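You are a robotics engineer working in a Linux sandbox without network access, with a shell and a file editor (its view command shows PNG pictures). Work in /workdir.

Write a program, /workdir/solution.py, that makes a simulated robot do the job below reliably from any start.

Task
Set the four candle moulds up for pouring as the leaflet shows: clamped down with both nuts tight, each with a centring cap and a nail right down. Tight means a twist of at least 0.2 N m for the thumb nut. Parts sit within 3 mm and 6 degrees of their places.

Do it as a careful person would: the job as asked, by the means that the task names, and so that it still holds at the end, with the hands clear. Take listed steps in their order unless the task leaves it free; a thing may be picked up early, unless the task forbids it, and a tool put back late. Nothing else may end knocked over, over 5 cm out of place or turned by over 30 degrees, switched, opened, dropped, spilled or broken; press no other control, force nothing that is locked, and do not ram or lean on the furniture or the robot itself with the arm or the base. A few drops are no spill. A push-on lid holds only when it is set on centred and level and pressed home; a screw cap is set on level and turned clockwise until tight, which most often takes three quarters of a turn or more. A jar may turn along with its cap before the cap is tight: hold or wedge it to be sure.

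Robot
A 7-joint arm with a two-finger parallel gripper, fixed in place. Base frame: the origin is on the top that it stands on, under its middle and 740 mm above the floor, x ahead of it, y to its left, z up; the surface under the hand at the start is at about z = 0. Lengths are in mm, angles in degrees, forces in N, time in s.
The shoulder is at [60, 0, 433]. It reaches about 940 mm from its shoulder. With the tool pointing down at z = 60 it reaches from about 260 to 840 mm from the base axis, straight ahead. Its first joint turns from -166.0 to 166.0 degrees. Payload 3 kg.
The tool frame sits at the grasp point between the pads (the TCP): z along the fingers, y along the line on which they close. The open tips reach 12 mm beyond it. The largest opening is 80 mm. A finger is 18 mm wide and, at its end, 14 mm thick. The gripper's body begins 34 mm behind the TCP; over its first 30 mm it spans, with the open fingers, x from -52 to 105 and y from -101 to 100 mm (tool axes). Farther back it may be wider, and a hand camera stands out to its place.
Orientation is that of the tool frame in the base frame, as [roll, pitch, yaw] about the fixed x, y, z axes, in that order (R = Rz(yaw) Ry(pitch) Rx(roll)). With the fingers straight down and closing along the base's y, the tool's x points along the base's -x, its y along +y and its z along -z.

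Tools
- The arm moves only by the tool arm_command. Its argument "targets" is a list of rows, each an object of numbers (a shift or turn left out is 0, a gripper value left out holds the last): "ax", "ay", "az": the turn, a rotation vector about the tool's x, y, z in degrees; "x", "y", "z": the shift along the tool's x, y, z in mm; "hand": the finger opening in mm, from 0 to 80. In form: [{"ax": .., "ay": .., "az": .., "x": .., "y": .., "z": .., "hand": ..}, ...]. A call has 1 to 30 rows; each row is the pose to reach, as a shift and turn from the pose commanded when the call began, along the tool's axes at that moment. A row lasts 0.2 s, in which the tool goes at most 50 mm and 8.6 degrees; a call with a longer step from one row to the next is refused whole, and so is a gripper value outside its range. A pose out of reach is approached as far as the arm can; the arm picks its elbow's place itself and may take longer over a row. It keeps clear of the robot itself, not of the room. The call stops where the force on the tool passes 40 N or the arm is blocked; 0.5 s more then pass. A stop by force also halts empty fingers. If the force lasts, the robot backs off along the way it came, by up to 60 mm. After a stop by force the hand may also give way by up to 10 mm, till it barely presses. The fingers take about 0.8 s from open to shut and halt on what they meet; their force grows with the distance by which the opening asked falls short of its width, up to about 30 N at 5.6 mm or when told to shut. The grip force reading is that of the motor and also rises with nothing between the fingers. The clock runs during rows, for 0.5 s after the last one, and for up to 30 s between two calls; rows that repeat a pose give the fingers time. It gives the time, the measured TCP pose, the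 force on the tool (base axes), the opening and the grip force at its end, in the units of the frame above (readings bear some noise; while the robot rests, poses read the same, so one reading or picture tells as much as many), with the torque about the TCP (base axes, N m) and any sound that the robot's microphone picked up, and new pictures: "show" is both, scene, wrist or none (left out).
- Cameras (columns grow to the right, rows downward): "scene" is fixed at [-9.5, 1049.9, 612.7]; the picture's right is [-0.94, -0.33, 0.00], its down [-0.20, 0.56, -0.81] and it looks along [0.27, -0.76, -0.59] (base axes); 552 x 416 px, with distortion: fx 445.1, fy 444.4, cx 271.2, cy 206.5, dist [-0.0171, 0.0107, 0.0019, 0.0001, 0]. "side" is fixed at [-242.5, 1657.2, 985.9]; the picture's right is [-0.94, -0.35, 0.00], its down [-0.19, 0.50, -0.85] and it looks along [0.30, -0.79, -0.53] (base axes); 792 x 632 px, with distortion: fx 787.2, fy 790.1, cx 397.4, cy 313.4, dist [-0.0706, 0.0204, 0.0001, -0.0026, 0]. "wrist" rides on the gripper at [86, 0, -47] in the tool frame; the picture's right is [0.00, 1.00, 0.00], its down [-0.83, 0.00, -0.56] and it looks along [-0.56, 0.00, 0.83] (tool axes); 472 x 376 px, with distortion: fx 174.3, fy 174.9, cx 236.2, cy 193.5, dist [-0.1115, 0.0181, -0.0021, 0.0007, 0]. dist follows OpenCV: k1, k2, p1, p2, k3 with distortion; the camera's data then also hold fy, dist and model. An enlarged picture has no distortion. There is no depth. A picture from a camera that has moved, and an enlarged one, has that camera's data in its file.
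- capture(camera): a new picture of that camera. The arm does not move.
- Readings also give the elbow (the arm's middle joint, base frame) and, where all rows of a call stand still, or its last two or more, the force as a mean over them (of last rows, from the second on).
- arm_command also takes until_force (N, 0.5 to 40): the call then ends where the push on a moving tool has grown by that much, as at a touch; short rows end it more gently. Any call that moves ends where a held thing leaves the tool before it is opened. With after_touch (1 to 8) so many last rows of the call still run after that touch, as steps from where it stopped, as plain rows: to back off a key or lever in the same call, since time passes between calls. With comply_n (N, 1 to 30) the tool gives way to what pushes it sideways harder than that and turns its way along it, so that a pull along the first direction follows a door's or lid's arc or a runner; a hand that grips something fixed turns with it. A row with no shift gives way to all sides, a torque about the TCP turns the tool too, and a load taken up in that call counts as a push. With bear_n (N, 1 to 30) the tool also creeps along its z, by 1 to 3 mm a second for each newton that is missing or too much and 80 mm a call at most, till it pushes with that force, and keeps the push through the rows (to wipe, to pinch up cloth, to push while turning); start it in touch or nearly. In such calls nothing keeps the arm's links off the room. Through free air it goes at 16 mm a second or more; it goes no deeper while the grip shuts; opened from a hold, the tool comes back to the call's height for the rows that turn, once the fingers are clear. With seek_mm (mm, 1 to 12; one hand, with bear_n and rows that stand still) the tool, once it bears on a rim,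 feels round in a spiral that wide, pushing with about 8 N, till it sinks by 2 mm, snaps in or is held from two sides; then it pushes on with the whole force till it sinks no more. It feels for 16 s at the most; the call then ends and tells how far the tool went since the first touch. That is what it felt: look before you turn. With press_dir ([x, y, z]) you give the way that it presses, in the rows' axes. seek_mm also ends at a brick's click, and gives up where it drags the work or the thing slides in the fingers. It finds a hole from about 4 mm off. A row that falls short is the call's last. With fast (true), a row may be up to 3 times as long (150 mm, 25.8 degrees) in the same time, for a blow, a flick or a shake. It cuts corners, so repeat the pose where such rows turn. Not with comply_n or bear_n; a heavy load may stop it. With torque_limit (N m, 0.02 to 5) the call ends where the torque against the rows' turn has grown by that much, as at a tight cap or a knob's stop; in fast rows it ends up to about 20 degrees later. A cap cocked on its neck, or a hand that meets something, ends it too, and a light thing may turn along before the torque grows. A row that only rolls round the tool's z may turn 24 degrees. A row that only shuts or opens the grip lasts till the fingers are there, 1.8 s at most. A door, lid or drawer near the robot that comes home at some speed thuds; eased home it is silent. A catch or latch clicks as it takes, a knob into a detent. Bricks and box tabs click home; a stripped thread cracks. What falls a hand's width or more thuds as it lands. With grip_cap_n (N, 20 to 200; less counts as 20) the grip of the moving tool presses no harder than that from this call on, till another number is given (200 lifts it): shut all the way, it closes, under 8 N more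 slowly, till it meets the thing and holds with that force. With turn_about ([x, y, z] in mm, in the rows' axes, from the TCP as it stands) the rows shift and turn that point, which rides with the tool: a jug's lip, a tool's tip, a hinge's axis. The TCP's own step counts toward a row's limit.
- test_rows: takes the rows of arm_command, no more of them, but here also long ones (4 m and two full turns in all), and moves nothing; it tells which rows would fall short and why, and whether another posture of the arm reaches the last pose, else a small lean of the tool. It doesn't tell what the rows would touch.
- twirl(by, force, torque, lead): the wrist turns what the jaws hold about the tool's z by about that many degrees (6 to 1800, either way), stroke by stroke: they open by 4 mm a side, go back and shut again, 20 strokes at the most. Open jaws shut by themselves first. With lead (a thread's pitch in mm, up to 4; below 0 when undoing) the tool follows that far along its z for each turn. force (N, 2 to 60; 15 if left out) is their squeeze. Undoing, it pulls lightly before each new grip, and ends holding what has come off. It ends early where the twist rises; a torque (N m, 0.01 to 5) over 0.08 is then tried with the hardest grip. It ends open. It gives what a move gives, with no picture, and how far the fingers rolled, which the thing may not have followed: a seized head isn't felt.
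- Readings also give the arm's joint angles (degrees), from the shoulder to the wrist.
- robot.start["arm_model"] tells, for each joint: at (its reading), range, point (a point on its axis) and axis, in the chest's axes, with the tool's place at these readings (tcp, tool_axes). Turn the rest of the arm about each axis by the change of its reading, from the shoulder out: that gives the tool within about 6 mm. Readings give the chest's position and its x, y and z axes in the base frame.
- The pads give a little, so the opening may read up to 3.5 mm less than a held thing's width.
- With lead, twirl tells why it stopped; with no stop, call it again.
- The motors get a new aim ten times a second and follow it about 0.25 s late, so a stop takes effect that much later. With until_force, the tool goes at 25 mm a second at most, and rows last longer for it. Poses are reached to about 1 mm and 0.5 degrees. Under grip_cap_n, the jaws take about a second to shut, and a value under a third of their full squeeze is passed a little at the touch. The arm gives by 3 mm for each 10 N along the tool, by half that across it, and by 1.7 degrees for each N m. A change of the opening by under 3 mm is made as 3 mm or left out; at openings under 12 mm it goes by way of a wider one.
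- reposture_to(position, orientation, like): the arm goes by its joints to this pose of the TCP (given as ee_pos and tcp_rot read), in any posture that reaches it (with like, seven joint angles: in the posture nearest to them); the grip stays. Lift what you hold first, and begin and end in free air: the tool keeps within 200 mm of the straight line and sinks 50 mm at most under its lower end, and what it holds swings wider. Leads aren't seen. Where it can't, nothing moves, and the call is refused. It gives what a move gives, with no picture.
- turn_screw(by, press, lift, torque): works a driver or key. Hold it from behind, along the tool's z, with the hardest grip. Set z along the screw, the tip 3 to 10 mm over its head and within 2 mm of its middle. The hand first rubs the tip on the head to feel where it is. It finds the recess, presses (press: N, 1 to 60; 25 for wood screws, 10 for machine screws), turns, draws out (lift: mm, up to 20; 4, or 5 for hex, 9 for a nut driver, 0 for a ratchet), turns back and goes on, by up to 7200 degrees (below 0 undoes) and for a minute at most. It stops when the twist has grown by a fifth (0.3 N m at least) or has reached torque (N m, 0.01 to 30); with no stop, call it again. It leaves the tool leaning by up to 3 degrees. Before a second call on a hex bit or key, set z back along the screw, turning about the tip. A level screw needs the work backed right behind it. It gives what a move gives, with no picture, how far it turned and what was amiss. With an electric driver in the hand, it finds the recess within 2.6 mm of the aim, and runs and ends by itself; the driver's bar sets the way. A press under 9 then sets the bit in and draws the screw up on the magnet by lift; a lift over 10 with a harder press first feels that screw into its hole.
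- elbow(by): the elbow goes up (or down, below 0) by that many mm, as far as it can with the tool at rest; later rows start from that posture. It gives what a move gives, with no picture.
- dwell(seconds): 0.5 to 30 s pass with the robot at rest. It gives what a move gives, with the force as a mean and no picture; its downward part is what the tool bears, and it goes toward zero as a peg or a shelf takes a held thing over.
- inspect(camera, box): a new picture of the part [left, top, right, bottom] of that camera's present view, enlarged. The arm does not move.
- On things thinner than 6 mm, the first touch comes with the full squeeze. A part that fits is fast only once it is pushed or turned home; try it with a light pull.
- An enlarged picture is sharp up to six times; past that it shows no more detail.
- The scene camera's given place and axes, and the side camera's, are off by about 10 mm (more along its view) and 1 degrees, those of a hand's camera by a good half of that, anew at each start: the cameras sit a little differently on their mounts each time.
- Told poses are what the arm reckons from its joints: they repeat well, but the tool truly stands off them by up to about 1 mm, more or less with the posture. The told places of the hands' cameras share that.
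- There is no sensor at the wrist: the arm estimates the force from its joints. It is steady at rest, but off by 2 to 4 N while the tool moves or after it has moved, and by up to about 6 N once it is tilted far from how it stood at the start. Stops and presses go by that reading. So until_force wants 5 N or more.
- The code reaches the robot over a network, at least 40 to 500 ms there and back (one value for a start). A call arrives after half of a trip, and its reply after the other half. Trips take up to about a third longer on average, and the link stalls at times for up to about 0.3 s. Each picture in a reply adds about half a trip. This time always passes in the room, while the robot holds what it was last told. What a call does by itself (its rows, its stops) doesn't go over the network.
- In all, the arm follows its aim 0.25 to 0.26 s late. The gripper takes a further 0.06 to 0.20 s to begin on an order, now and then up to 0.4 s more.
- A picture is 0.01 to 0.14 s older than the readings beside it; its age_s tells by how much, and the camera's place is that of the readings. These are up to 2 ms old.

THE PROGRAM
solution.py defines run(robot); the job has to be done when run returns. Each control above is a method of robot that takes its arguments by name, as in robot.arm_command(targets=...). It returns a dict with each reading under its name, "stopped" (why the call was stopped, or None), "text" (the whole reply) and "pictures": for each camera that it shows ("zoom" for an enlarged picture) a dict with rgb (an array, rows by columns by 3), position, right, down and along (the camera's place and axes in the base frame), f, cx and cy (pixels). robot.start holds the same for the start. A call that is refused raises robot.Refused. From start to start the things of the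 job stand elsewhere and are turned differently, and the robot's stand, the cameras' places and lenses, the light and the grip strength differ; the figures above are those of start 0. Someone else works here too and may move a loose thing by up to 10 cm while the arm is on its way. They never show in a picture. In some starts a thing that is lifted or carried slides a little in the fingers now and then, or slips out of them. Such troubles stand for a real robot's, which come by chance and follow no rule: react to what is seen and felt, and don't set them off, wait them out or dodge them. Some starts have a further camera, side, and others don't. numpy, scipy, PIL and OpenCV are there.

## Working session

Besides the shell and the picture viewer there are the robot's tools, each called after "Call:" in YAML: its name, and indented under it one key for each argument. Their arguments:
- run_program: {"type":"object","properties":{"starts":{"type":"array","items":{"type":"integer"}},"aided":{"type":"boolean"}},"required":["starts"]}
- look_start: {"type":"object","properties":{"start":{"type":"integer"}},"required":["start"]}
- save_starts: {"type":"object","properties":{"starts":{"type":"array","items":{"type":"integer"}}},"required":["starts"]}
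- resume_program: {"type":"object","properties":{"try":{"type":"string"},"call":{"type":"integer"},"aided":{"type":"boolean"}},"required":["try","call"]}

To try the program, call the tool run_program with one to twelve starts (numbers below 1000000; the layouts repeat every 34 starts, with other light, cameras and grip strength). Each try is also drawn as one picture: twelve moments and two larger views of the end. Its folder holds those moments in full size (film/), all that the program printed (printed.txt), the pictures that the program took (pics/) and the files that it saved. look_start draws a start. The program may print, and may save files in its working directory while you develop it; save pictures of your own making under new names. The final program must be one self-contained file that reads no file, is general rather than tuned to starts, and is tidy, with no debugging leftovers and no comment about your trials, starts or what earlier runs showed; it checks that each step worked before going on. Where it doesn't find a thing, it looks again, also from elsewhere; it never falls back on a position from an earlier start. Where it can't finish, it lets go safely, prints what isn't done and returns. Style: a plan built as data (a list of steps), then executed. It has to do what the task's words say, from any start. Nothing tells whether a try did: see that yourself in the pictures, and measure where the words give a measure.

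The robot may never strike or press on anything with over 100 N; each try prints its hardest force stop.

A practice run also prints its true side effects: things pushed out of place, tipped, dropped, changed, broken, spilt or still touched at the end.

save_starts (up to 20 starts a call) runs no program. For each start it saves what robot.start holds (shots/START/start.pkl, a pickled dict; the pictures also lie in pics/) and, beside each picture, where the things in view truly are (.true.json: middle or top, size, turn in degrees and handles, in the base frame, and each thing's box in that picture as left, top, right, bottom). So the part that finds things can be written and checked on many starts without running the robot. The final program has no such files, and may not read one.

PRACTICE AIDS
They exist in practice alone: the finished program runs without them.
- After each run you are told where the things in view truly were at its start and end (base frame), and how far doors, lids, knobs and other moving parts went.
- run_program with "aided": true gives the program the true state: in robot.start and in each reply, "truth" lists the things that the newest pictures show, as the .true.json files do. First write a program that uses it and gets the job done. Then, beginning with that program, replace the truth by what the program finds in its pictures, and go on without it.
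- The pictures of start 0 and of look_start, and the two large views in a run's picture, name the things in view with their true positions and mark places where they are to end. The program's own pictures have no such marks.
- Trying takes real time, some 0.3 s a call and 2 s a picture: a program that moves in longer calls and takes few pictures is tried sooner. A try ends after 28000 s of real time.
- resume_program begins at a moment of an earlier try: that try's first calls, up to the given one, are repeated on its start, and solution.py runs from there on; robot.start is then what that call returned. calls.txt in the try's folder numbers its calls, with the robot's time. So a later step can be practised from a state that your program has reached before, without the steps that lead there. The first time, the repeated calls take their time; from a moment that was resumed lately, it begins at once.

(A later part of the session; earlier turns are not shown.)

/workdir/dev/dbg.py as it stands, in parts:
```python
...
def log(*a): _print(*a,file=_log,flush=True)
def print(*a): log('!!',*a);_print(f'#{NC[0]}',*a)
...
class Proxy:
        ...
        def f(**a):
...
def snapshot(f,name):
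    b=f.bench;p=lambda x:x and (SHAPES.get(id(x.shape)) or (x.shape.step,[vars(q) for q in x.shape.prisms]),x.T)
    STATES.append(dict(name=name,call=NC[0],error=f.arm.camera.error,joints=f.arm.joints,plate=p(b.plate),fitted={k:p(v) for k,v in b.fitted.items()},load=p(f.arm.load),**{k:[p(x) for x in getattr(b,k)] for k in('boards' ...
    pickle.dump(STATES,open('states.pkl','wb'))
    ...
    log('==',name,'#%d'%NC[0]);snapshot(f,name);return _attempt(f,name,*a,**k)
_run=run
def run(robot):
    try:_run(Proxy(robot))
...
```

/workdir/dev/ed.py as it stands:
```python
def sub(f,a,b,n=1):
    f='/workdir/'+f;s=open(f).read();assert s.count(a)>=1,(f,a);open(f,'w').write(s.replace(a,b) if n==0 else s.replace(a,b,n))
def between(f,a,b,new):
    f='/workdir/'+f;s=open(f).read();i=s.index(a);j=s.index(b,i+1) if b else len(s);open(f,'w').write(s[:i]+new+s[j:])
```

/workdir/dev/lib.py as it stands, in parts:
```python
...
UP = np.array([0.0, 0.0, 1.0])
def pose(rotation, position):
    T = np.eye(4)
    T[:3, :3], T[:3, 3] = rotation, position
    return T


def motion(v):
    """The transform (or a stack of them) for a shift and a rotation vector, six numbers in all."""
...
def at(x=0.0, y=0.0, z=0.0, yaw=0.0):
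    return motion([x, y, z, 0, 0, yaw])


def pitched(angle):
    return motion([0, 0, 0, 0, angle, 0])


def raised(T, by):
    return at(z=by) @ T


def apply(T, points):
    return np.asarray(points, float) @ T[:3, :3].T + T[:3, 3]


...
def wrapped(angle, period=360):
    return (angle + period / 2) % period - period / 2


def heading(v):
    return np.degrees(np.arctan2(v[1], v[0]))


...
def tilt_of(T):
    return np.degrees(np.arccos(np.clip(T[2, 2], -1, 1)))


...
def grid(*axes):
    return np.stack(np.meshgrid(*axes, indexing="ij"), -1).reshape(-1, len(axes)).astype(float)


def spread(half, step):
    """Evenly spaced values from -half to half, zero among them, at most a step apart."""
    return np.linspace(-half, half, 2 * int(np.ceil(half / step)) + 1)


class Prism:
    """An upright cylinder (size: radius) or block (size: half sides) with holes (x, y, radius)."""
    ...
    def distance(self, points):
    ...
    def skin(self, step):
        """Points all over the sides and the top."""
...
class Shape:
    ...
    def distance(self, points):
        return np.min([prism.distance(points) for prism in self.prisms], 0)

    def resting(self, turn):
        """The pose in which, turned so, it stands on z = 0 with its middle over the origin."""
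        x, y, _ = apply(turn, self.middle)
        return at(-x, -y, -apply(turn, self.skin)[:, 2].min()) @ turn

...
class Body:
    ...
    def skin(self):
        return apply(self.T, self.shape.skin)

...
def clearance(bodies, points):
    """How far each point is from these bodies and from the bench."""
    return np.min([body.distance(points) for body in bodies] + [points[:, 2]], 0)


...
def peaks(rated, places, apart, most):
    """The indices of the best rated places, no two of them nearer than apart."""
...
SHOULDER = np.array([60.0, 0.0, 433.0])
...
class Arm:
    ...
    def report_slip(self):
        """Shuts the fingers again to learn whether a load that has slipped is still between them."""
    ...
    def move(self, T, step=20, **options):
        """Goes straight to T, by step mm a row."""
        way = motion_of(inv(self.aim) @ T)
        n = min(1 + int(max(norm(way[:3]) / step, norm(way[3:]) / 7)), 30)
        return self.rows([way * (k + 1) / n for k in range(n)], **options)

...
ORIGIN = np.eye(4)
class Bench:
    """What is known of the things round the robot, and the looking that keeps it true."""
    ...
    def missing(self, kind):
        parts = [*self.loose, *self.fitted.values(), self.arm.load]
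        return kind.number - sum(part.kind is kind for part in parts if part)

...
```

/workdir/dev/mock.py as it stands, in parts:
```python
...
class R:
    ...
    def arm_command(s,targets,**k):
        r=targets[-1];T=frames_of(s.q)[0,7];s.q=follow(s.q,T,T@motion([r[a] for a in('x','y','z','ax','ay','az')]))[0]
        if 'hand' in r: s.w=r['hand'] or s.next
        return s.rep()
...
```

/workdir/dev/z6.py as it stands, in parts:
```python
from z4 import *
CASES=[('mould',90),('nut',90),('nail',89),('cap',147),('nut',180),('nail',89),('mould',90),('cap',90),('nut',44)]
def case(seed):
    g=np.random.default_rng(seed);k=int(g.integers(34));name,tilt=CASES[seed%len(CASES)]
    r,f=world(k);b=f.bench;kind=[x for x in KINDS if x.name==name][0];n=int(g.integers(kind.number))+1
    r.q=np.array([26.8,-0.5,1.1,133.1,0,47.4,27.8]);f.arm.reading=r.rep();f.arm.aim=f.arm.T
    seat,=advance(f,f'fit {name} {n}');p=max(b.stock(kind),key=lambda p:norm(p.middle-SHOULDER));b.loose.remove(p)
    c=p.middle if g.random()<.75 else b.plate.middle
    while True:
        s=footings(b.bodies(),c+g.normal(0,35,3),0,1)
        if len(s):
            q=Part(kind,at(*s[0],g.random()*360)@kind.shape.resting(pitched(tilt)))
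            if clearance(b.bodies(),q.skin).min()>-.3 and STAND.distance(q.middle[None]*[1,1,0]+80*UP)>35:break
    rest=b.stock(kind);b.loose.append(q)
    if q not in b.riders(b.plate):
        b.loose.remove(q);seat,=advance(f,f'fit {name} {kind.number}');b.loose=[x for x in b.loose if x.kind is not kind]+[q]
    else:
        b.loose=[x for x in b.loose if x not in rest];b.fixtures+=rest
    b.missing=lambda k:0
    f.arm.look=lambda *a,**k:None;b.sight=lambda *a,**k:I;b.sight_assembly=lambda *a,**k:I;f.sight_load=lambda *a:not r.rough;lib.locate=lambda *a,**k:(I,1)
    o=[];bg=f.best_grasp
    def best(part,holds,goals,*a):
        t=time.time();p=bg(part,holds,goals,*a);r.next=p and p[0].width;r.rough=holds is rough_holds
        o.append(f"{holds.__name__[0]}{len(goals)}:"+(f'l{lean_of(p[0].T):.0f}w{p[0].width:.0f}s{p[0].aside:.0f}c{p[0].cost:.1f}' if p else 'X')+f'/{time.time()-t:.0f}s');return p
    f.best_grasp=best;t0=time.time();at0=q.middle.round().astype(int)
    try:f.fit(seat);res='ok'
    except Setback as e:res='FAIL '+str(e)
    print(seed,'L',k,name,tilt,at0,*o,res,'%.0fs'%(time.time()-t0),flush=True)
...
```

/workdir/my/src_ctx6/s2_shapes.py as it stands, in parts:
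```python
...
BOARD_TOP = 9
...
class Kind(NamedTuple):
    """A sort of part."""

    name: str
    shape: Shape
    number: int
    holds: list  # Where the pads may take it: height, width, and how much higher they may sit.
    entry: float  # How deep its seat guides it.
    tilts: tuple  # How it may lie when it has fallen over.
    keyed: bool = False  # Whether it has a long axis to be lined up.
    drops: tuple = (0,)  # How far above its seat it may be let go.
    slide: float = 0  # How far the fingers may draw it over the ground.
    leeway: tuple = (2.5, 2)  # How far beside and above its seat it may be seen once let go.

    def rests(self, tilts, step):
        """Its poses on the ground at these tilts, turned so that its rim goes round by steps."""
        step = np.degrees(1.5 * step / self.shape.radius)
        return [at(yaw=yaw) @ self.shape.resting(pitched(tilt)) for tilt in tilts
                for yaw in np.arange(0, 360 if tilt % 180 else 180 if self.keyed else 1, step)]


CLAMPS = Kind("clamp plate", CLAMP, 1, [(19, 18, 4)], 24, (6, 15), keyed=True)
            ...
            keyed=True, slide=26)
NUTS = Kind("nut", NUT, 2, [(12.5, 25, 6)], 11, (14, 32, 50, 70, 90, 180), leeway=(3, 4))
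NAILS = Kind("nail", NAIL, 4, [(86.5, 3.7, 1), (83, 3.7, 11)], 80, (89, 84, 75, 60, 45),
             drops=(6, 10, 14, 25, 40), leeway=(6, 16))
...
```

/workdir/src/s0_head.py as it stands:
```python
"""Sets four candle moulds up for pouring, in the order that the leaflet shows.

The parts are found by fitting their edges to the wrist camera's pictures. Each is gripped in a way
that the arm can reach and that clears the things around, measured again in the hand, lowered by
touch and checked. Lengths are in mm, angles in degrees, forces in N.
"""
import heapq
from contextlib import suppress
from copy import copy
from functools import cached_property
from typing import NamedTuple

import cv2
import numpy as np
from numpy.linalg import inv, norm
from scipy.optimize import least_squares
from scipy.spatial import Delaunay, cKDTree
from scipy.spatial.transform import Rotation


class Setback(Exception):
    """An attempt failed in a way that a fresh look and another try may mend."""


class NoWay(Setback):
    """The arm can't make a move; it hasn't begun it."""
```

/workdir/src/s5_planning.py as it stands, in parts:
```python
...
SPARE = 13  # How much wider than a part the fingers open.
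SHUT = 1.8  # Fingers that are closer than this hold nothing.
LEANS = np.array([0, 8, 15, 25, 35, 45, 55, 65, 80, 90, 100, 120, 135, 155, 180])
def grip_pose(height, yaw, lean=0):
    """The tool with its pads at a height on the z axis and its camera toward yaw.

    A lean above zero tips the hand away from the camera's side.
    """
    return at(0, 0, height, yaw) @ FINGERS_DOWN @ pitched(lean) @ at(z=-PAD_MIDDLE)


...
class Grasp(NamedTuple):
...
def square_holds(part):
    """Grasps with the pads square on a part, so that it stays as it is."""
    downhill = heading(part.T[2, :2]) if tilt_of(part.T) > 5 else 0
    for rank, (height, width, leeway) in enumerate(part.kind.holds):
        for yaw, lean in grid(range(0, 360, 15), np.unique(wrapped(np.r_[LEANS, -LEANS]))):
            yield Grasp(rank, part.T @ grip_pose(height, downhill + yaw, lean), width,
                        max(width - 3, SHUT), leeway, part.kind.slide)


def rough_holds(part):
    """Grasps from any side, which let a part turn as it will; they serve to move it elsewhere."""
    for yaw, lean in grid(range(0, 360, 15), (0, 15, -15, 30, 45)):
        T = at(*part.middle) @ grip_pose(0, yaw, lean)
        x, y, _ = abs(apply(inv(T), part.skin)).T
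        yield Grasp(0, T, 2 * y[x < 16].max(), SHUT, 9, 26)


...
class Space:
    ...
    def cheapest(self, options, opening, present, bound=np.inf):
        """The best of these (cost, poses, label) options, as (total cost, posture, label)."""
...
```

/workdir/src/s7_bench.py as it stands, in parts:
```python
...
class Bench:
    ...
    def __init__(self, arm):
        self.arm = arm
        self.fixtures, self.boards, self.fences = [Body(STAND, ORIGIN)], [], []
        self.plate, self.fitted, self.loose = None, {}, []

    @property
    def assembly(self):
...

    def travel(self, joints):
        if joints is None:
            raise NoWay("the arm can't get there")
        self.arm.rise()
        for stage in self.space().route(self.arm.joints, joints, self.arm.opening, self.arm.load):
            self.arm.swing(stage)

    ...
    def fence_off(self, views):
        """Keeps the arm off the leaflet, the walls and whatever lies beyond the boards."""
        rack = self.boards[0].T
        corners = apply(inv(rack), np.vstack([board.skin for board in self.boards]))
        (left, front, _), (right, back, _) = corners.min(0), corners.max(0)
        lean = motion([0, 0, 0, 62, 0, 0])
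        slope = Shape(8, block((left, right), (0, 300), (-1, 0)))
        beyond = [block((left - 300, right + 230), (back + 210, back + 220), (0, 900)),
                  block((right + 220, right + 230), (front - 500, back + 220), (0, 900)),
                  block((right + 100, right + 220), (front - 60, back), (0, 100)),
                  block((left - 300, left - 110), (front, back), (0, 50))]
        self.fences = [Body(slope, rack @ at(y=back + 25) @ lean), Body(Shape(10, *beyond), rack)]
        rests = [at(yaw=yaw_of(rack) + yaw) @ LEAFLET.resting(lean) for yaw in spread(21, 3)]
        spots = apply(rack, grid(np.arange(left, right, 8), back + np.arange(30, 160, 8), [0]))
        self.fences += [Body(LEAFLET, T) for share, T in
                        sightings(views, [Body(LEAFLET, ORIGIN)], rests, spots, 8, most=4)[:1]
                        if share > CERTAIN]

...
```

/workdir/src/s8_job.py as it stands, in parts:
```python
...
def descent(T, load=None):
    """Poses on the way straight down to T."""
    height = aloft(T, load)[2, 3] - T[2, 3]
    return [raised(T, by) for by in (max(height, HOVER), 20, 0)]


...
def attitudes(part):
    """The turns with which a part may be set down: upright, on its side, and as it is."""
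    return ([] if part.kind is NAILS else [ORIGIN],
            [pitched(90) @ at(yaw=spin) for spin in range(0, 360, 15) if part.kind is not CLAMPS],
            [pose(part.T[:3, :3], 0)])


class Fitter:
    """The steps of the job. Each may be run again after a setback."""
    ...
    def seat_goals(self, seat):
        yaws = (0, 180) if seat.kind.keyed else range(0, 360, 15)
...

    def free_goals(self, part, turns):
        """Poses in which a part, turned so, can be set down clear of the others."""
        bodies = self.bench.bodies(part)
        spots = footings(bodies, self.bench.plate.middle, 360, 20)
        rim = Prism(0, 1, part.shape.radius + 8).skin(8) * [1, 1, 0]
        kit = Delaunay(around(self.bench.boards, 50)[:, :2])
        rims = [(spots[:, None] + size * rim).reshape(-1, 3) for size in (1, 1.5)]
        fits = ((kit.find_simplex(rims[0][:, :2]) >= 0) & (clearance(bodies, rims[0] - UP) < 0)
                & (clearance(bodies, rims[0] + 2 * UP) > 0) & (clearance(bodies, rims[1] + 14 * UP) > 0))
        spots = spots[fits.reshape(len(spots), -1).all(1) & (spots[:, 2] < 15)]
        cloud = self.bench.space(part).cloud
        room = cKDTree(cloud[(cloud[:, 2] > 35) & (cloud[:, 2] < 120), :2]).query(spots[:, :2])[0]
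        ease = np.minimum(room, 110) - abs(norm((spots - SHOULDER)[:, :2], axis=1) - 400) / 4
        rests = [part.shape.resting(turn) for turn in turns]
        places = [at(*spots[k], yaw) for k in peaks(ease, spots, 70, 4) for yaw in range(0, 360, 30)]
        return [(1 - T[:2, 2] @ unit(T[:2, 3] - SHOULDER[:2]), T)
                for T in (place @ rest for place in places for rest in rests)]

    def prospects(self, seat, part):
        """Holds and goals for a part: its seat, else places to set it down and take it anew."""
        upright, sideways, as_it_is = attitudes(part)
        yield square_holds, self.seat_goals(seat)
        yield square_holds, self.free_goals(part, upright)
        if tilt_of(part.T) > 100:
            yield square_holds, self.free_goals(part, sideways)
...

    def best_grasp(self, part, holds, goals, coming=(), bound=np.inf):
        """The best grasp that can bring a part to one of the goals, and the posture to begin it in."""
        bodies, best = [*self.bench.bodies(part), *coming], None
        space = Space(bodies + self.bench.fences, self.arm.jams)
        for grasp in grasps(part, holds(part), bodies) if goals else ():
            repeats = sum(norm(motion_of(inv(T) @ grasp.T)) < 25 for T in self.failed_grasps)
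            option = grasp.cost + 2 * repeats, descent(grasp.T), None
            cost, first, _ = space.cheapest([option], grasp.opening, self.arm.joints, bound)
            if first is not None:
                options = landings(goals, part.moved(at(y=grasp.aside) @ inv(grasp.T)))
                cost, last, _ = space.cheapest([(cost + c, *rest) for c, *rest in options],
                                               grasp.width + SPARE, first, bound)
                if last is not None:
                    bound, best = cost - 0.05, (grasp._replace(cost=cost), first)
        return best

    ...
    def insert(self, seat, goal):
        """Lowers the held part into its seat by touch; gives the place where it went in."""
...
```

View /workdir/my/a.png

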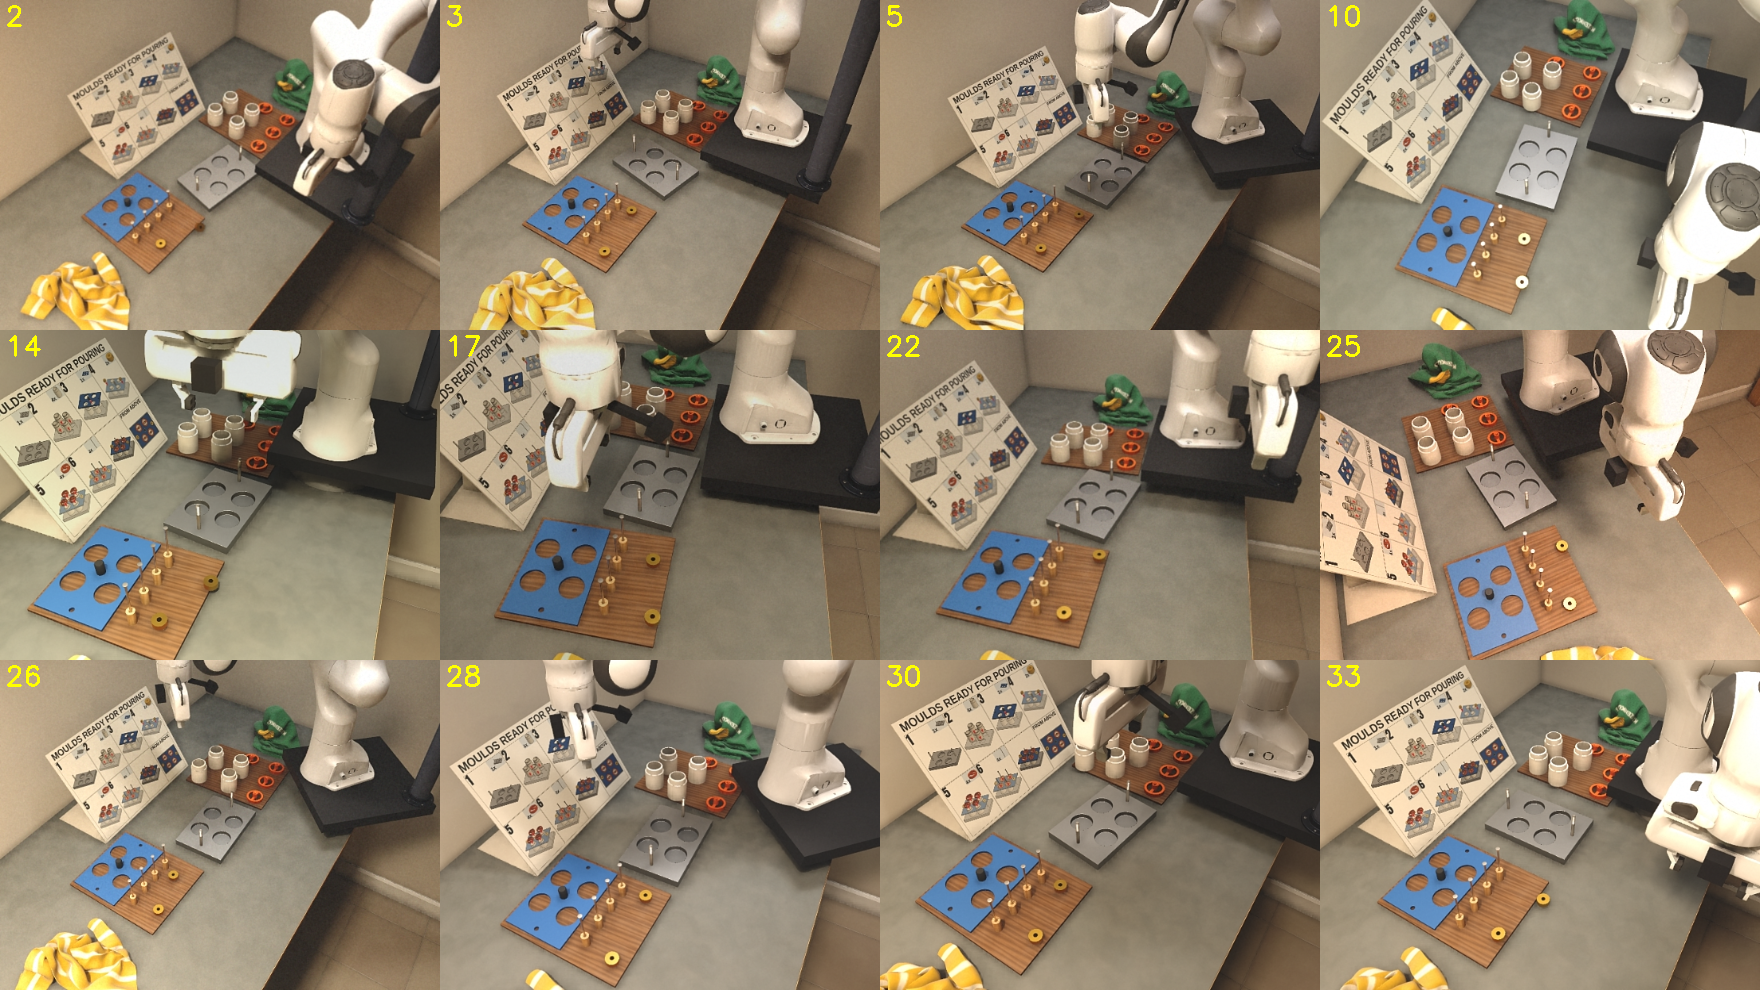

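```bash
cd /workdir && export OMP_NUM_THREADS=1 OPENBLAS_NUM_THREADS=1 && python3 - <<'E'
import sys;sys.path.insert(0,'dev')
from ed import *
J='src/s8_job.py'
between(J,'    def free_goals(','    def best_grasp(','''    def free_goals(self, part, turns):
        """Poses in which a part, turned so, can be set down and taken up again."""
        space, goals = self.bench.space(part), []
        rests = [part.shape.resting(turn) for turn in turns]
        height, width, _ = part.kind.holds[-1]
        for spot in self.bench.free_spots(part) if turns else ():
            for yaw in range(0, 360, 30):
                T, cost = at(*spot, yaw) @ rests[0], 0
                if 60 < tilt_of(T) < 120:
                    again = at(*apply(T, height * UP) + 12 * UP) @ grip_pose(0, heading(-T[:, 2]), 40)
                    cost = space.cheapest([(0, descent(again), None)], width + SPARE, self.arm.joints)[0]
                goals += [(cost, at(*spot, yaw) @ rest) for rest in rests if cost < np.inf]
        return goals

    def prospects(self, seat, part):
        """Holds and goals for a part: its seat, else places to set it down and take it anew."""
        upright, sideways, as_it_is = attitudes(part)
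        yield square_holds, self.seat_goals(seat)
        yield square_holds, self.free_goals(part, upright)
        if tilt_of(part.T) > 45:
            yield square_holds, self.free_goals(part, sideways)
        yield rough_holds, self.free_goals(part, as_it_is)

''')
sub('src/s7_bench.py','''    def travel(self, joints):''','''    def free_spots(self, part):
        """A few level spots with room for a part, far from tall things and in easy reach."""
        bodies, cloud = self.bodies(part), self.space(part).cloud
        spots = np.vstack([self.yard, self.yard + BOARD_TOP * UP])
        rim = Prism(0, 1, part.shape.radius + 8).skin(8) * [1, 1, 0]
        for size, height in ((1, -1), (1, 2), (1.5, 14)):
            gaps = clearance(bodies, (spots[:, None] + size * rim + height * UP).reshape(-1, 3))
            spots = spots[(height * gaps.reshape(-1, len(rim)) > 0).all(1)]
        room = cKDTree(cloud[abs(cloud[:, 2] - 80) < 45, :2]).query(spots[:, :2])[0]
        ease = np.minimum(room, 160) - abs(norm((spots - SHOULDER)[:, :2], axis=1) - 450) / 4
        return spots[peaks(ease, spots, 90, 4)]

    def travel(self, joints):''')
sub('src/s7_bench.py','''        self.plate, self.fitted, self.loose = None, {}, []
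''','''        self.plate, self.fitted, self.loose = None, {}, []
        self.yard = None  # Spots on the bench, among the kit and just before it, to set parts down on.
''')
sub('src/s7_bench.py','''        lean = motion([0, 0, 0, 62, 0, 0])
''','''        self.yard = apply(rack, grid(np.arange(left + 40, right, 20), np.arange(front - 90, back, 20), [0]))
        lean = motion([0, 0, 0, 62, 0, 0])
''')
sub('src/s0_head.py','Delaunay, ','')
sub('src/s2_shapes.py','[(12.5, 25, 6)]','[(12.5, 25, 6), (8, 25, 7)]')
sub('src/s5_planning.py','(0, 15, -15, 30, 45)):','(0, 15, -15, 30, -28, 45, 60)):')
sub('src/s5_planning.py','''        yield Grasp(0, T, 2 * y[x < 16].max(), SHUT, 9, 26)''','''        width = 2 * y[x < 16].max()
        yield Grasp(width / 10, T, width, SHUT, 10, 26)''')
sub('dev/z6.py',"('nut',44)","('nut',90)")
E
python3 dev/build.py dev/dbg.py
(timeout 500 python3 dev/z6.py "range(0,36,2)" > /tmp/a.txt 2>&1 &) ; timeout 500 python3 dev/z6.py "range(1,36,2)" > /tmp/b.txt 2>&1; sleep 15; sort -n /tmp/a.txt /tmp/b.txt | sed 's,/0s,,g'| cut -c1-170
```

```text
0 L 28 mould 90 [ 314 -152   35] s24:l38w52s0c7.5/1s ok 2s
1 L 16 nut 90 [187 257  81] s24:X s48:X s1008:X r42:l0w17s0c3.4/1s s24:l45w25s0c5.4/1s ok 7s
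2 L 28 nail 89 [564 105  12] s120:X s0:X s840:X r36:l0w7s0c3.4/1s s120:l34w4s0c7.2/2s ok 8s
3 L 27 cap 147 [ 330 -102   23] s2:X s48:X s1080:l15w52s0c9.3/2s s2:X/1s s48:X/2s s1080:l0w14s0c0.5/1s s2:X/1s s48:X/2s s1080:l0w14s0c0.5/1s s2:X/1s s48:X/2s s1080:l0w14s
4 L 24 nut 180 [212 453  17] s24:X/1s s48:X/1s s1032:X/1s r48:l15w26s13c7.8/3s s24:X/2s s48:X/2s s1032:X/3s r48:l0w26s0c4.5/3s s24:X/2s s48:X/2s s1032:X/3s r48:l0w26s0c4.
5 L 22 nail 89 [236 220  71] s120:X s0:X s792:X r35:X FAIL no nail was found that the hand can take 3s
6 L 15 mould 90 [307  87  35] s24:l55w52s0c7.3/2s ok 3s
7 L 32 cap 90 [ 226 -196   94] s2:X/1s s48:X/1s s1056:l0w14s0c5.5/2s s2:X/2s s48:X/2s s1056:l0w14s0c0.3 s2:X/2s s48:X/2s s1056:l0w14s0c0.3 s2:X/2s s48:X/2s s1056:l0w14s0c
8 L 24 nut 90 [283 260  81] s24:X s48:X s1032:X r45:l0w18s0c3.6/1s s24:l45w25s0c5.3/1s ok 8s
9 L 14 mould 90 [  24 -241   35] s24:l45w52s0c6.3/1s ok 2s
10 L 26 nut 90 [543 245  22] s24:X s48:X s960:X r40:l0w18s13c5.1/1s s24:l45w25s0c5.3/1s ok 7s
11 L 4 nail 89 [292 676  12] s120:X s0:X s864:X r38:l0w21s0c4.9/1s s120:l34w4s0c7.5/3s ok 9s
12 L 20 cap 147 [417  27  82] s2:X s48:X s1080:l29w52s0c5.1/3s s2:X/1s s48:X/2s s1080:l0w14s0c0.4 s2:X/1s s48:X/2s s1080:l0w14s0c0.2 s2:X/1s s48:X/2s s1080:l0w14s0c0.2 s2
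13 L 30 nut 180 [324 357  76] s24:X/1s s48:X/1s s936:X/1s r48:l0w26s0c4.8/2s s24:X/2s s48:X/2s s936:X/3s r48:l0w26s0c4.5/3s s24:X/2s s48:X/2s s936:X/3s r48:l0w26s0c4.5/3s
14 L 5 nail 89 [683 163  12] s120:l24w4s0c7.7/2s ok 3s
15 L 31 mould 90 [325 216  47] s24:X/1s s48:X/1s s960:l15w44s0c1.1/1s s24:l55w52s0c5.4/1s ok 8s
16 L 18 cap 90 [237  63  35] s2:X s48:X s864:l33w52s0c6.2/2s s2:X/1s s48:X/2s s864:l0w14s0c0.5 s2:X/1s s48:X/2s s864:l0w14s0c0.5 s2:X/1s s48:X/2s s864:l0w14s0c0.5/1s s2:X
17 L 25 nut 90 [189 341  13] s24:X s48:X s840:X r35:l30w30s0c6.8/2s s24:l35w25s0c5.8/1s ok 8s
18 L 30 mould 90 [434  61  35] s24:l47w52s0c11.1/1s ok 2s
19 L 20 nut 90 [409 -38  81] s24:l35w25s0c6.3/1s ok 1s
20 L 30 nail 89 [322 668  12] s120:l9w4s0c10.2/1s ok 2s
21 L 10 cap 147 [192 -44  23] s2:X s48:X s1032:X r48:l15w57s0c15.6/1s s2:X s48:X s1032:l12w52s0c4.7/2s s2:X/1s s48:X/2s s1032:l0w14s0c0.5/1s s2:X/2s s48:X/2s s1032:l0w14s
22 L 26 nut 180 [577 312  17] s24:X/1s s48:X/1s s960:X/2s r48:l0w26s0c4.7/2s s24:X/2s s48:X/2s s960:X/3s r48:l0w26s0c4.5/3s s24:X/2s s48:X/2s s960:X/3s r48:l0w26s0c4.5/3s
23 L 1 nail 89 [622 154  12] s120:l34w4s0c7.2/2s ok 3s
24 L 13 mould 90 [412   4  35] s24:l35w52s0c10.2/2s ok 2s
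25 L 17 cap 90 [ 272 -263   26] s2:X/1s s48:X/2s s1056:l0w14s0c1.7/1s s2:X/1s s48:X/2s s1056:l0w14s0c0.5/1s s2:X/1s s48:X/2s s1056:l0w14s0c0.5/1s s2:X/1s s48:X/2s s1056:l
26 L 29 nut 90 [170 681  13] s24:X s48:X s840:X r35:l0w26s0c3.1/1s s24:l35w25s0c5.7/1s ok 6s
27 L 0 mould 90 [320 196  35] s24:l45w52s0c6.2/1s ok 2s
28 L 22 nut 90 [307 229  81] s24:l35w25s0c10.7/1s ok 1s
29 L 31 nail 89 [271 539  12] s120:l34w4s0c7.3/2s ok 3s
30 L 3 cap 147 [268 -95  23] s2:X s48:X s1080:l29w52s0c5.3/4s s2:X/1s s48:X/2s s1080:l0w14s0c0.9 s2:X/1s s48:X/2s s1080:l0w14s0c0.2 s2:X/1s s48:X/2s s1080:l0w14s0c0.2 s2:
31 L 18 nut 180 [216 436  17] s24:X/1s s48:X/1s s792:X/1s r48:l45w27s0c9.9/1s s24:X/1s s48:X/1s s792:X/2s r48:l0w26s0c4.6/3s s24:X/1s s48:X/1s s792:X/2s r48:l0w26s0c4.5/3
32 L 29 nail 89 [277 720  12] s120:l9w4s0c9.8/1s ok 2s
33 L 29 mould 90 [399 108  35] s24:l45w52s0c6.4/2s ok 4s
34 L 2 cap 90 [266 278  94] s2:X/1s s48:X/2s s1104:l0w14s0c0.7/1s s2:X/1s s48:X/2s s1104:l0w14s0c0.2 s2:X/1s s48:X/2s s1104:l0w14s0c0.2 s2:X/1s s48:X/2s s1104:l0w14s0c0.2
35 L 3 nut 90 [254 624  22] s24:X s48:X s1080:l30w25s0c5.9/1s s24:l35w25s0c5.3/1s ok 7s
```

```bash
cd /workdir && export OMP_NUM_THREADS=1 OPENBLAS_NUM_THREADS=1 && python3 - <<'E'
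import sys;sys.path.insert(0,'dev')
from ed import *
between('src/s5_planning.py','    downhill = heading','def rough_holds','''    downhill = heading(part.T[2, :2]) if tilt_of(part.T) > 5 else 0
    leans = np.unique(wrapped(np.r_[LEANS, -LEANS]))
    for rank, (height, width, leeway) in enumerate(part.kind.holds):
        shifts = spread(leeway - 0.5, 4) if 45 < tilt_of(part.T) < 160 else [0]
        for yaw, lean, shift in grid(range(0, 360, 15), leans, shifts):
            yield Grasp(rank + abs(shift) / 10, part.T @ grip_pose(height + shift, downhill + yaw, lean),
                        width, max(width - 3, SHUT), leeway - abs(shift), part.kind.slide)


''')
sub('src/s8_job.py','rests = [part.shape.resting(turn) for turn in turns]','rests = [raised(part.shape.resting(turn), 3) for turn in turns]')
sub('dev/z6.py',"lib.locate=lambda *a,**k:(I,1)","lib.locate=lambda v,g,*a,**k:(at(z=-3*(b.plate.distance([g[0].middle*[1,1,0]+UP])[0]>0)),1)")
E
python3 dev/build.py dev/dbg.py
(timeout 500 python3 dev/z6.py "3,4,7,12,13,16,0,1,2" > /tmp/a.txt 2>&1 &) ; timeout 500 python3 dev/z6.py "21,22,25,30,31,34,10,11" > /tmp/b.txt 2>&1; sleep 15; sort -n /tmp/a.txt /tmp/b.txt | sed 's,/[0-9]s,,g'| cut -c1-170
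```

```text
0 L 28 mould 90 [ 314 -152   35] s24:l38w52s0c7.4 ok 3s
1 L 16 nut 90 [187 257  81] s24:X s48:X s1032:X r42:l0w17s0c3.3 s24:l45w25s0c5.4 ok 11s
2 L 28 nail 89 [564 105  12] s120:X s0:X s840:X r37:l0w7s0c2.2 s120:l34w4s0c7.2 ok 8s
3 L 27 cap 147 [ 330 -102   23] s2:X s48:X s1080:l11w52s0c8.7 s2:l45w14s0c6.5 ok 20s
4 L 24 nut 180 [212 453  17] s24:X s48:X s1056:X r48:l15w26s13c6.9 s24:X s48:X s1056:X r48:l0w26s0c3.6 s24:X s48:X s1056:X r48:l0w26s0c3.6 s24:X s48:X s1056:X r48:l0w26s0
7 L 32 cap 90 [ 226 -196   94] s2:l47w14s26c18.1 ok 5s
10 L 26 nut 90 [543 245  22] s24:X s48:X s936:X r39:l0w18s13c5.0 s24:l45w25s0c5.3 ok 11s
11 L 4 nail 89 [292 676  12] s120:X s0:X s864:X r38:l0w21s0c3.7 s120:l34w4s0c7.5 ok 9s
12 L 20 cap 147 [417  27  82] s2:X s48:X s1080:l29w52s0c4.9 s2:l47w14s0c5.4 ok 21s
13 L 30 nut 180 [324 357  76] s24:X s48:X s936:X r48:l0w26s0c3.9 s24:X s48:X s936:X r48:l0w26s0c3.6 s24:X s48:X s936:X r48:l0w26s0c3.6 s24:X s48:X s936:X r48:l0w26s0c3.6 
16 L 18 cap 90 [237  63  35] s2:X s48:X s888:l33w52s0c6.2 s2:l38w14s0c6.5 ok 18s
21 L 10 cap 147 [192 -44  23] s2:X s48:X s1056:X r48:l15w57s0c15.2 s2:X s48:X s1056:l27w52s0c4.5 s2:l45w14s0c4.9 ok 32s
22 L 26 nut 180 [577 312  17] s24:X s48:X s936:X r48:l0w26s0c3.8 s24:X s48:X s936:X r48:l0w26s0c3.6 s24:X s48:X s936:X r48:l0w26s0c3.6 s24:X s48:X s936:X r48:l0w26s0c3.6 
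25 L 17 cap 90 [ 272 -263   26] s2:l45w14s0c5.8 ok 9s
30 L 3 cap 147 [268 -95  23] s2:X s48:X s1104:l29w52s0c5.1/11s s2:l45w14s0c5.2 ok 26s
31 L 18 nut 180 [216 436  17] s24:X s48:X s792:X r48:l45w27s0c8.7 s24:X s48:X s792:X r48:l0w26s0c3.7 s24:X s48:X s792:X r48:l0w26s0c3.6 s24:X s48:X s792:X r48:l0w26s0c3.6
34 L 2 cap 90 [266 278  94] s2:l45w14s0c7.0 ok 9s
```

```bash
cd /workdir && export OMP_NUM_THREADS=1 OPENBLAS_NUM_THREADS=1 && python3 - <<'E'
import sys;sys.path.insert(0,'dev')
from ed import *
sub('src/s2_shapes.py','''    leeway: tuple''','''    side: float = 90  # The tilt from which, let go, it comes to rest on its side.
    leeway: tuple''')
sub('src/s2_shapes.py','(14, 32, 50, 70, 90, 180), leeway=(3, 4))','(14, 32, 50, 70, 90, 180),\n            side=106, leeway=(3, 4))')
sub('src/s8_job.py','''    return ([] if part.kind is NAILS else [ORIGIN],
            [pitched(90) @ at(yaw=spin) for spin in range(0, 360, 15) if part.kind is not CLAMPS],
            [pose(part.T[:3, :3], 0)])''','''    sideways = [pitched(part.kind.side) @ at(yaw=spin) for spin in range(0, 360, 15)]
    return ([] if part.kind is NAILS else [ORIGIN], [] if part.kind is CLAMPS else sideways,
            [pose(part.T[:3, :3], 0)])''')
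sub('dev/dbg.py','''_run=run
''','''_ts=Bench.take_stock
def ts(self,kind,views,*a):
    class F:bench=self;arm=self.arm
    snapshot(F,'stock '+kind.name);return _ts(self,kind,views,*a)
Bench.take_stock=ts
_run=run
''')
E
cat > dev/drop.py <<'E'
DROPS={'fit mould 1':0,'fit mould 3':35,'fit clamp plate':0,'fit nut 1':0,'fit nut 2':20,'fit cap 1':0,'fit cap 2':35,'fit cap 4':60,'fit nail 1':0,'fit nail 2':0,'fit nail 4':3}
STEP=[''];LOST={}
_take=Fitter.take
def take(self,*a):
    _take(self,*a);arm=self.arm
    if STEP[0] in DROPS:
        tilt=DROPS.pop(STEP[0]);log('   DROP',tilt)
        if tilt:arm.move(raised(arm.T,5)@pitched(tilt*(1 if arm.T[2,0]<.45 else -1)))
        arm.robot.arm_command(targets=[{'hand':arm.opening+12}])
        arm.report_slip()
Fitter.take=take
_missing=Bench.missing
Bench.missing=lambda self,kind:max(_missing(self,kind)-LOST.get(kind.name,0),0)
_attempt2=attempt
def attempt(f,name,step,a,**k):
    STEP[0]=name
    if name.split()[0] in('run','tighten','check'):return True
    if name.startswith('press') and a[0].name not in f.bench.fitted:return True
    if name.startswith('fit'):
        kind,n=a[0].kind,name[-1];under={'cap':'mould','nail':'cap'}.get(kind.name)
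        if under and f'{under} {n}' not in f.bench.fitted:return True
    ok=_attempt2(f,name,step,a,tries=6)
    if not ok:
        print('GAVE UP',name);_attempt2(f,'let go',Fitter.give_up,(),tries=2)
    return ok or name.startswith('fit ')
_search=Bench.search
def search(self,kind,*a):
    _search(self,kind,*a)
    if self.missing(kind):print('LOST',kind.name);LOST[kind.name]=LOST.get(kind.name,0)+self.missing(kind)
Bench.search=search
E
python3 dev/build.py dev/dbg.py dev/drop.py
(timeout 500 python3 dev/z6.py "4,13,22,31" > /tmp/a.txt 2>&1 &) ; timeout 500 python3 dev/mock.py 21;  sort -n /tmp/a.txt | sed 's,/[0-9]s,,g'| cut -c1-170
```

```text
21 mo15 mo8 mo15 mo35w(5) caX? ca55?(8) nu45(5) ca15 ca25 ca45(7) ca25(9) na15 | <t cap 4:147><t cap 4:147><t cap 4:151>< 1 home:-146> 69 3564 153s
4 L 24 nut 180 [212 453  17] s24:X s48:X s1056:l45w25s0c6.7 s24:l41w25s0c8.1 ok 10s
13 L 30 nut 180 [324 357  76] s24:X s48:X s936:l25w25s0c6.3 s24:l41w25s0c8.6 ok 9s
22 L 26 nut 180 [577 312  17] s24:X s48:X s936:l25w25s0c5.4 s24:l41w25s0c8.5 ok 10s
31 L 18 nut 180 [216 436  17] s24:X s48:X s792:l45w25s0c7.7 s24:l51w25s0c8.0 ok 11s
```

Call:
run_program:
  starts: [89,80]

```text
start 89: the program ran to its end; ended at 2437 s after 1145 calls; force stops 0; side effects: pm clamp was dropped, not set down; pm nut1 was dropped, not set down; pm mould0 was dropped, not set down; pm mould2 was dropped, not set down; pm nut0 was dropped, not set down; picture: runs/019_start89/film.png
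truly, at the start (base frame, mm): cooling plate middle [257.0, 261.0, 43.0], turned -89.0 degrees; single mould middle [286.0, 90.0, 43.0], turned 7.0 degrees; centring cap middle [187.0, 76.0, 21.0], turned -90.0 degrees; long nail middle [276.0, 600.0, 59.0], turned -89.0 degrees; single mould middle [282.0, -6.0, 43.0], turned -90.0 degrees; centring cap middle [187.0, -6.0, 21.0], turned -90.0 degrees; long nail middle [277.0, 555.0, 59.0], turned -89.0 degrees; single mould middle [377.0, 76.0, 43.0], turned -90.0 degrees; centring cap middle [187.0, -88.0, 21.0], turned -90.0 degrees; long nail middle [278.0, 510.0, 59.0], turned -89.0 degrees; single mould middle [377.0, -6.0, 43.0], turned -90.0 degrees; centring cap middle [282.0, -88.0, 21.0], turned -90.0 degrees; long nail middle [279.0, 465.0, 59.0], turned -89.0 degrees; clamp plate middle [425.0, 571.0, 25.0], turned -178.0 degrees; thumb nut middle [167.0, 590.0, 13.0], turned -89.0 degrees; thumb nut middle [199.0, 469.0, 17.0], turned -128.0 degrees
truly, at the end (base frame, mm): cooling plate middle [134.0, 494.0, 48.0], turned -56.0 degrees; single mould middle [143.0, 545.0, 52.0], turned 91.0 degrees; centring cap middle [-2.0, 433.0, 14.0], turned -81.0 degrees; long nail middle [283.0, 659.0, 59.0], turned -108.0 degrees; single mould middle [82.0, 504.0, 46.0], turned -2.0 degrees; centring cap middle [187.0, -6.0, 21.0], turned -90.0 degrees; long nail middle [275.0, 614.0, 59.0], turned -108.0 degrees; single mould middle [185.0, 485.0, 52.0], turned -25.0 degrees; centring cap middle [82.0, 565.0, 117.0], turned 37.0 degrees; long nail middle [266.0, 570.0, 59.0], turned -93.0 degrees; single mould middle [124.0, 443.0, 46.0], turned -8.0 degrees; centring cap middle [82.0, 565.0, 101.0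], turned 62.0 degrees; long nail middle [258.0, 528.0, 59.0], turned -94.0 degrees; clamp plate middle [131.0, 493.0, 83.0], turned -55.0 degrees; thumb nut middle [80.0, 567.0, 89.0], turned -99.0 degrees; thumb nut middle [182.0, 418.0, 89.0], turned 142.0 degrees
#56 fit mould 1: the mould has left the fingers
#83 fit mould 1: the mould isn't where it was
#136 fit mould 3: the mould has left the fingers
#206 fit clamp plate: the clamp plate has left the fingers
#244 fit nut 1: the nut has left the fingers
#282 fit nut 2: the nut has left the fingers
#389 fit nut 2: the nut won't sit in its place
#472 fit nut 2: the nut isn't seen where it was let go
#606 LOST nut
#606 fit nut 2: no nut was found that the hand can take
#606 fit nut 2: no nut was found that the hand can take
#606 fit nut 2: no nut was found that the hand can take
#606 GAVE UP fit nut 2
#624 fit cap 1: the hand met something on its way down
#642 fit cap 1: the hand met something on its way down
#660 fit cap 1: the hand met something on its way down
#678 fit cap 1: the hand met something on its way down
#696 fit cap 1: the hand met something on its way down
#714 fit cap 1: the hand met something on its way down
#714 GAVE UP fit cap 1
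#723 fit cap 2: the cap has left the fingers
#752 fit cap 2: the hand met something on its way down
#773 fit cap 2: the cooling plate isn't where it was
#788 fit cap 2: the cooling plate isn't where it was
#803 fit cap 2: the cooling plate isn't where it was
#818 fit cap 2: the cooling plate isn't where it was
#818 GAVE UP fit cap 2
#862 fit cap 3: the cooling plate isn't where it was
#877 fit cap 3: the cooling plate isn't where it was
#892 fit cap 3: the cooling plate isn't where it was
#907 fit cap 3: the cooling plate isn't where it was
#922 fit cap 3: the cooling plate isn't where it was
#937 fit cap 3: the cooling plate isn't where it was
#937 GAVE UP fit cap 3
#1036 LOST cap
#1045 fit cap 4: the cap has left the fingers
#1079 fit cap 4: the cooling plate isn't where it was
#1094 fit cap 4: the cooling plate isn't where it was
#1109 fit cap 4: the cooling plate isn't where it was
#1124 fit cap 4: the cooling plate isn't where it was
#1139 fit cap 4: the cooling plate isn't where it was
#1139 GAVE UP fit cap 4
#1145 The moulds are ready for pouring.

start 80: the program ran to its end; ended at 2521 s after 1089 calls; force stops 0; side effects: pm mould2 was dropped, not set down; pm nut1 was dropped, not set down; pm mould0 was dropped, not set down; pm nut0 was dropped, not set down; picture: runs/019_start80/film.png
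truly, at the start (base frame, mm): cooling plate middle [242.0, 253.0, 43.0], turned -87.0 degrees; single mould middle [288.0, 86.0, 43.0], turned -89.0 degrees; centring cap middle [193.0, 84.0, 21.0], turned -89.0 degrees; long nail middle [276.0, 585.0, 59.0], turned -92.0 degrees; single mould middle [290.0, 4.0, 43.0], turned -89.0 degrees; centring cap middle [195.0, 2.0, 21.0], turned -89.0 degrees; long nail middle [275.0, 540.0, 59.0], turned -92.0 degrees; single mould middle [383.0, 89.0, 43.0], turned -89.0 degrees; centring cap middle [197.0, -80.0, 21.0], turned -89.0 degrees; long nail middle [274.0, 495.0, 59.0], turned -92.0 degrees; single mould middle [385.0, 7.0, 43.0], turned -89.0 degrees; centring cap middle [292.0, -78.0, 21.0], turned -89.0 degrees; long nail middle [272.0, 450.0, 59.0], turned -92.0 degrees; clamp plate middle [382.0, 513.0, 25.0], turned -92.0 degrees; thumb nut middle [237.0, 569.0, 17.0], turned 115.0 degrees; thumb nut middle [214.0, 433.0, 17.0], turned -37.0 degrees
truly, at the end (base frame, mm): cooling plate middle [240.0, 260.0, 43.0], turned -85.0 degrees; single mould middle [332.0, 84.0, 35.0], turned -57.0 degrees; centring cap middle [193.0, 84.0, 21.0], turned -89.0 degrees; long nail middle [345.0, 528.0, 12.0], turned 55.0 degrees; single mould middle [200.0, 294.0, 44.0], turned 8.0 degrees; centring cap middle [201.0, 293.0, 83.0], turned -88.0 degrees; long nail middle [207.0, 221.0, 64.0], turned -17.0 degrees; single mould middle [206.0, 221.0, 44.0], turned -81.0 degrees; centring cap middle [280.0, 225.0, 83.0], turned -86.0 degrees; long nail middle [280.0, 225.0, 64.0], turned -128.0 degrees; single mould middle [280.0, 226.0, 44.0], turned -48.0 degrees; centring cap middle [207.0, 221.0, 83.0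], turned -87.0 degrees; long nail middle [200.0, 293.0, 64.0], turned -55.0 degrees; clamp plate middle [240.0, 259.0, 78.0], turned -86.0 degrees; thumb nut middle [247.0, 170.0, 83.0], turned -32.0 degrees; thumb nut middle [232.0, 350.0, 83.0], turned -50.0 degrees
#49 fit mould 1: the mould has left the fingers
#112 fit mould 3: the mould isn't where it was
#131 fit mould 3: the mould has left the fingers
#171 fit mould 4: the fingers didn't close on the mould
#178 fit mould 4: the fingers didn't close on the mould
#185 fit mould 4: the fingers didn't close on the mould
#192 fit mould 4: the fingers didn't close on the mould
#198 fit mould 4: the fingers didn't close on the mould
#205 fit mould 4: the fingers didn't close on the mould
#205 GAVE UP fit mould 4
#215 fit clamp plate: the clamp plate has left the fingers
#253 fit nut 1: the nut has left the fingers
#290 fit nut 2: the nut has left the fingers
#440 fit nut 2: the nut won't sit in its place
#526 fit nut 2: the nut won't sit in its place
#613 fit nut 2: the nut won't sit in its place
#671 fit nut 2: the nut has left the fingers
#797 LOST nut
#797 fit nut 2: no nut was found that the hand can take
#797 GAVE UP fit nut 2
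#806 fit cap 1: the cap has left the fingers
#842 fit cap 2: the cap has left the fingers
#903 fit nail 1: the nail has left the fingers
#1003 LOST nail
#1028 fit nail 2: the nail has left the fingers
#1089 The moulds are ready for pouring.
```

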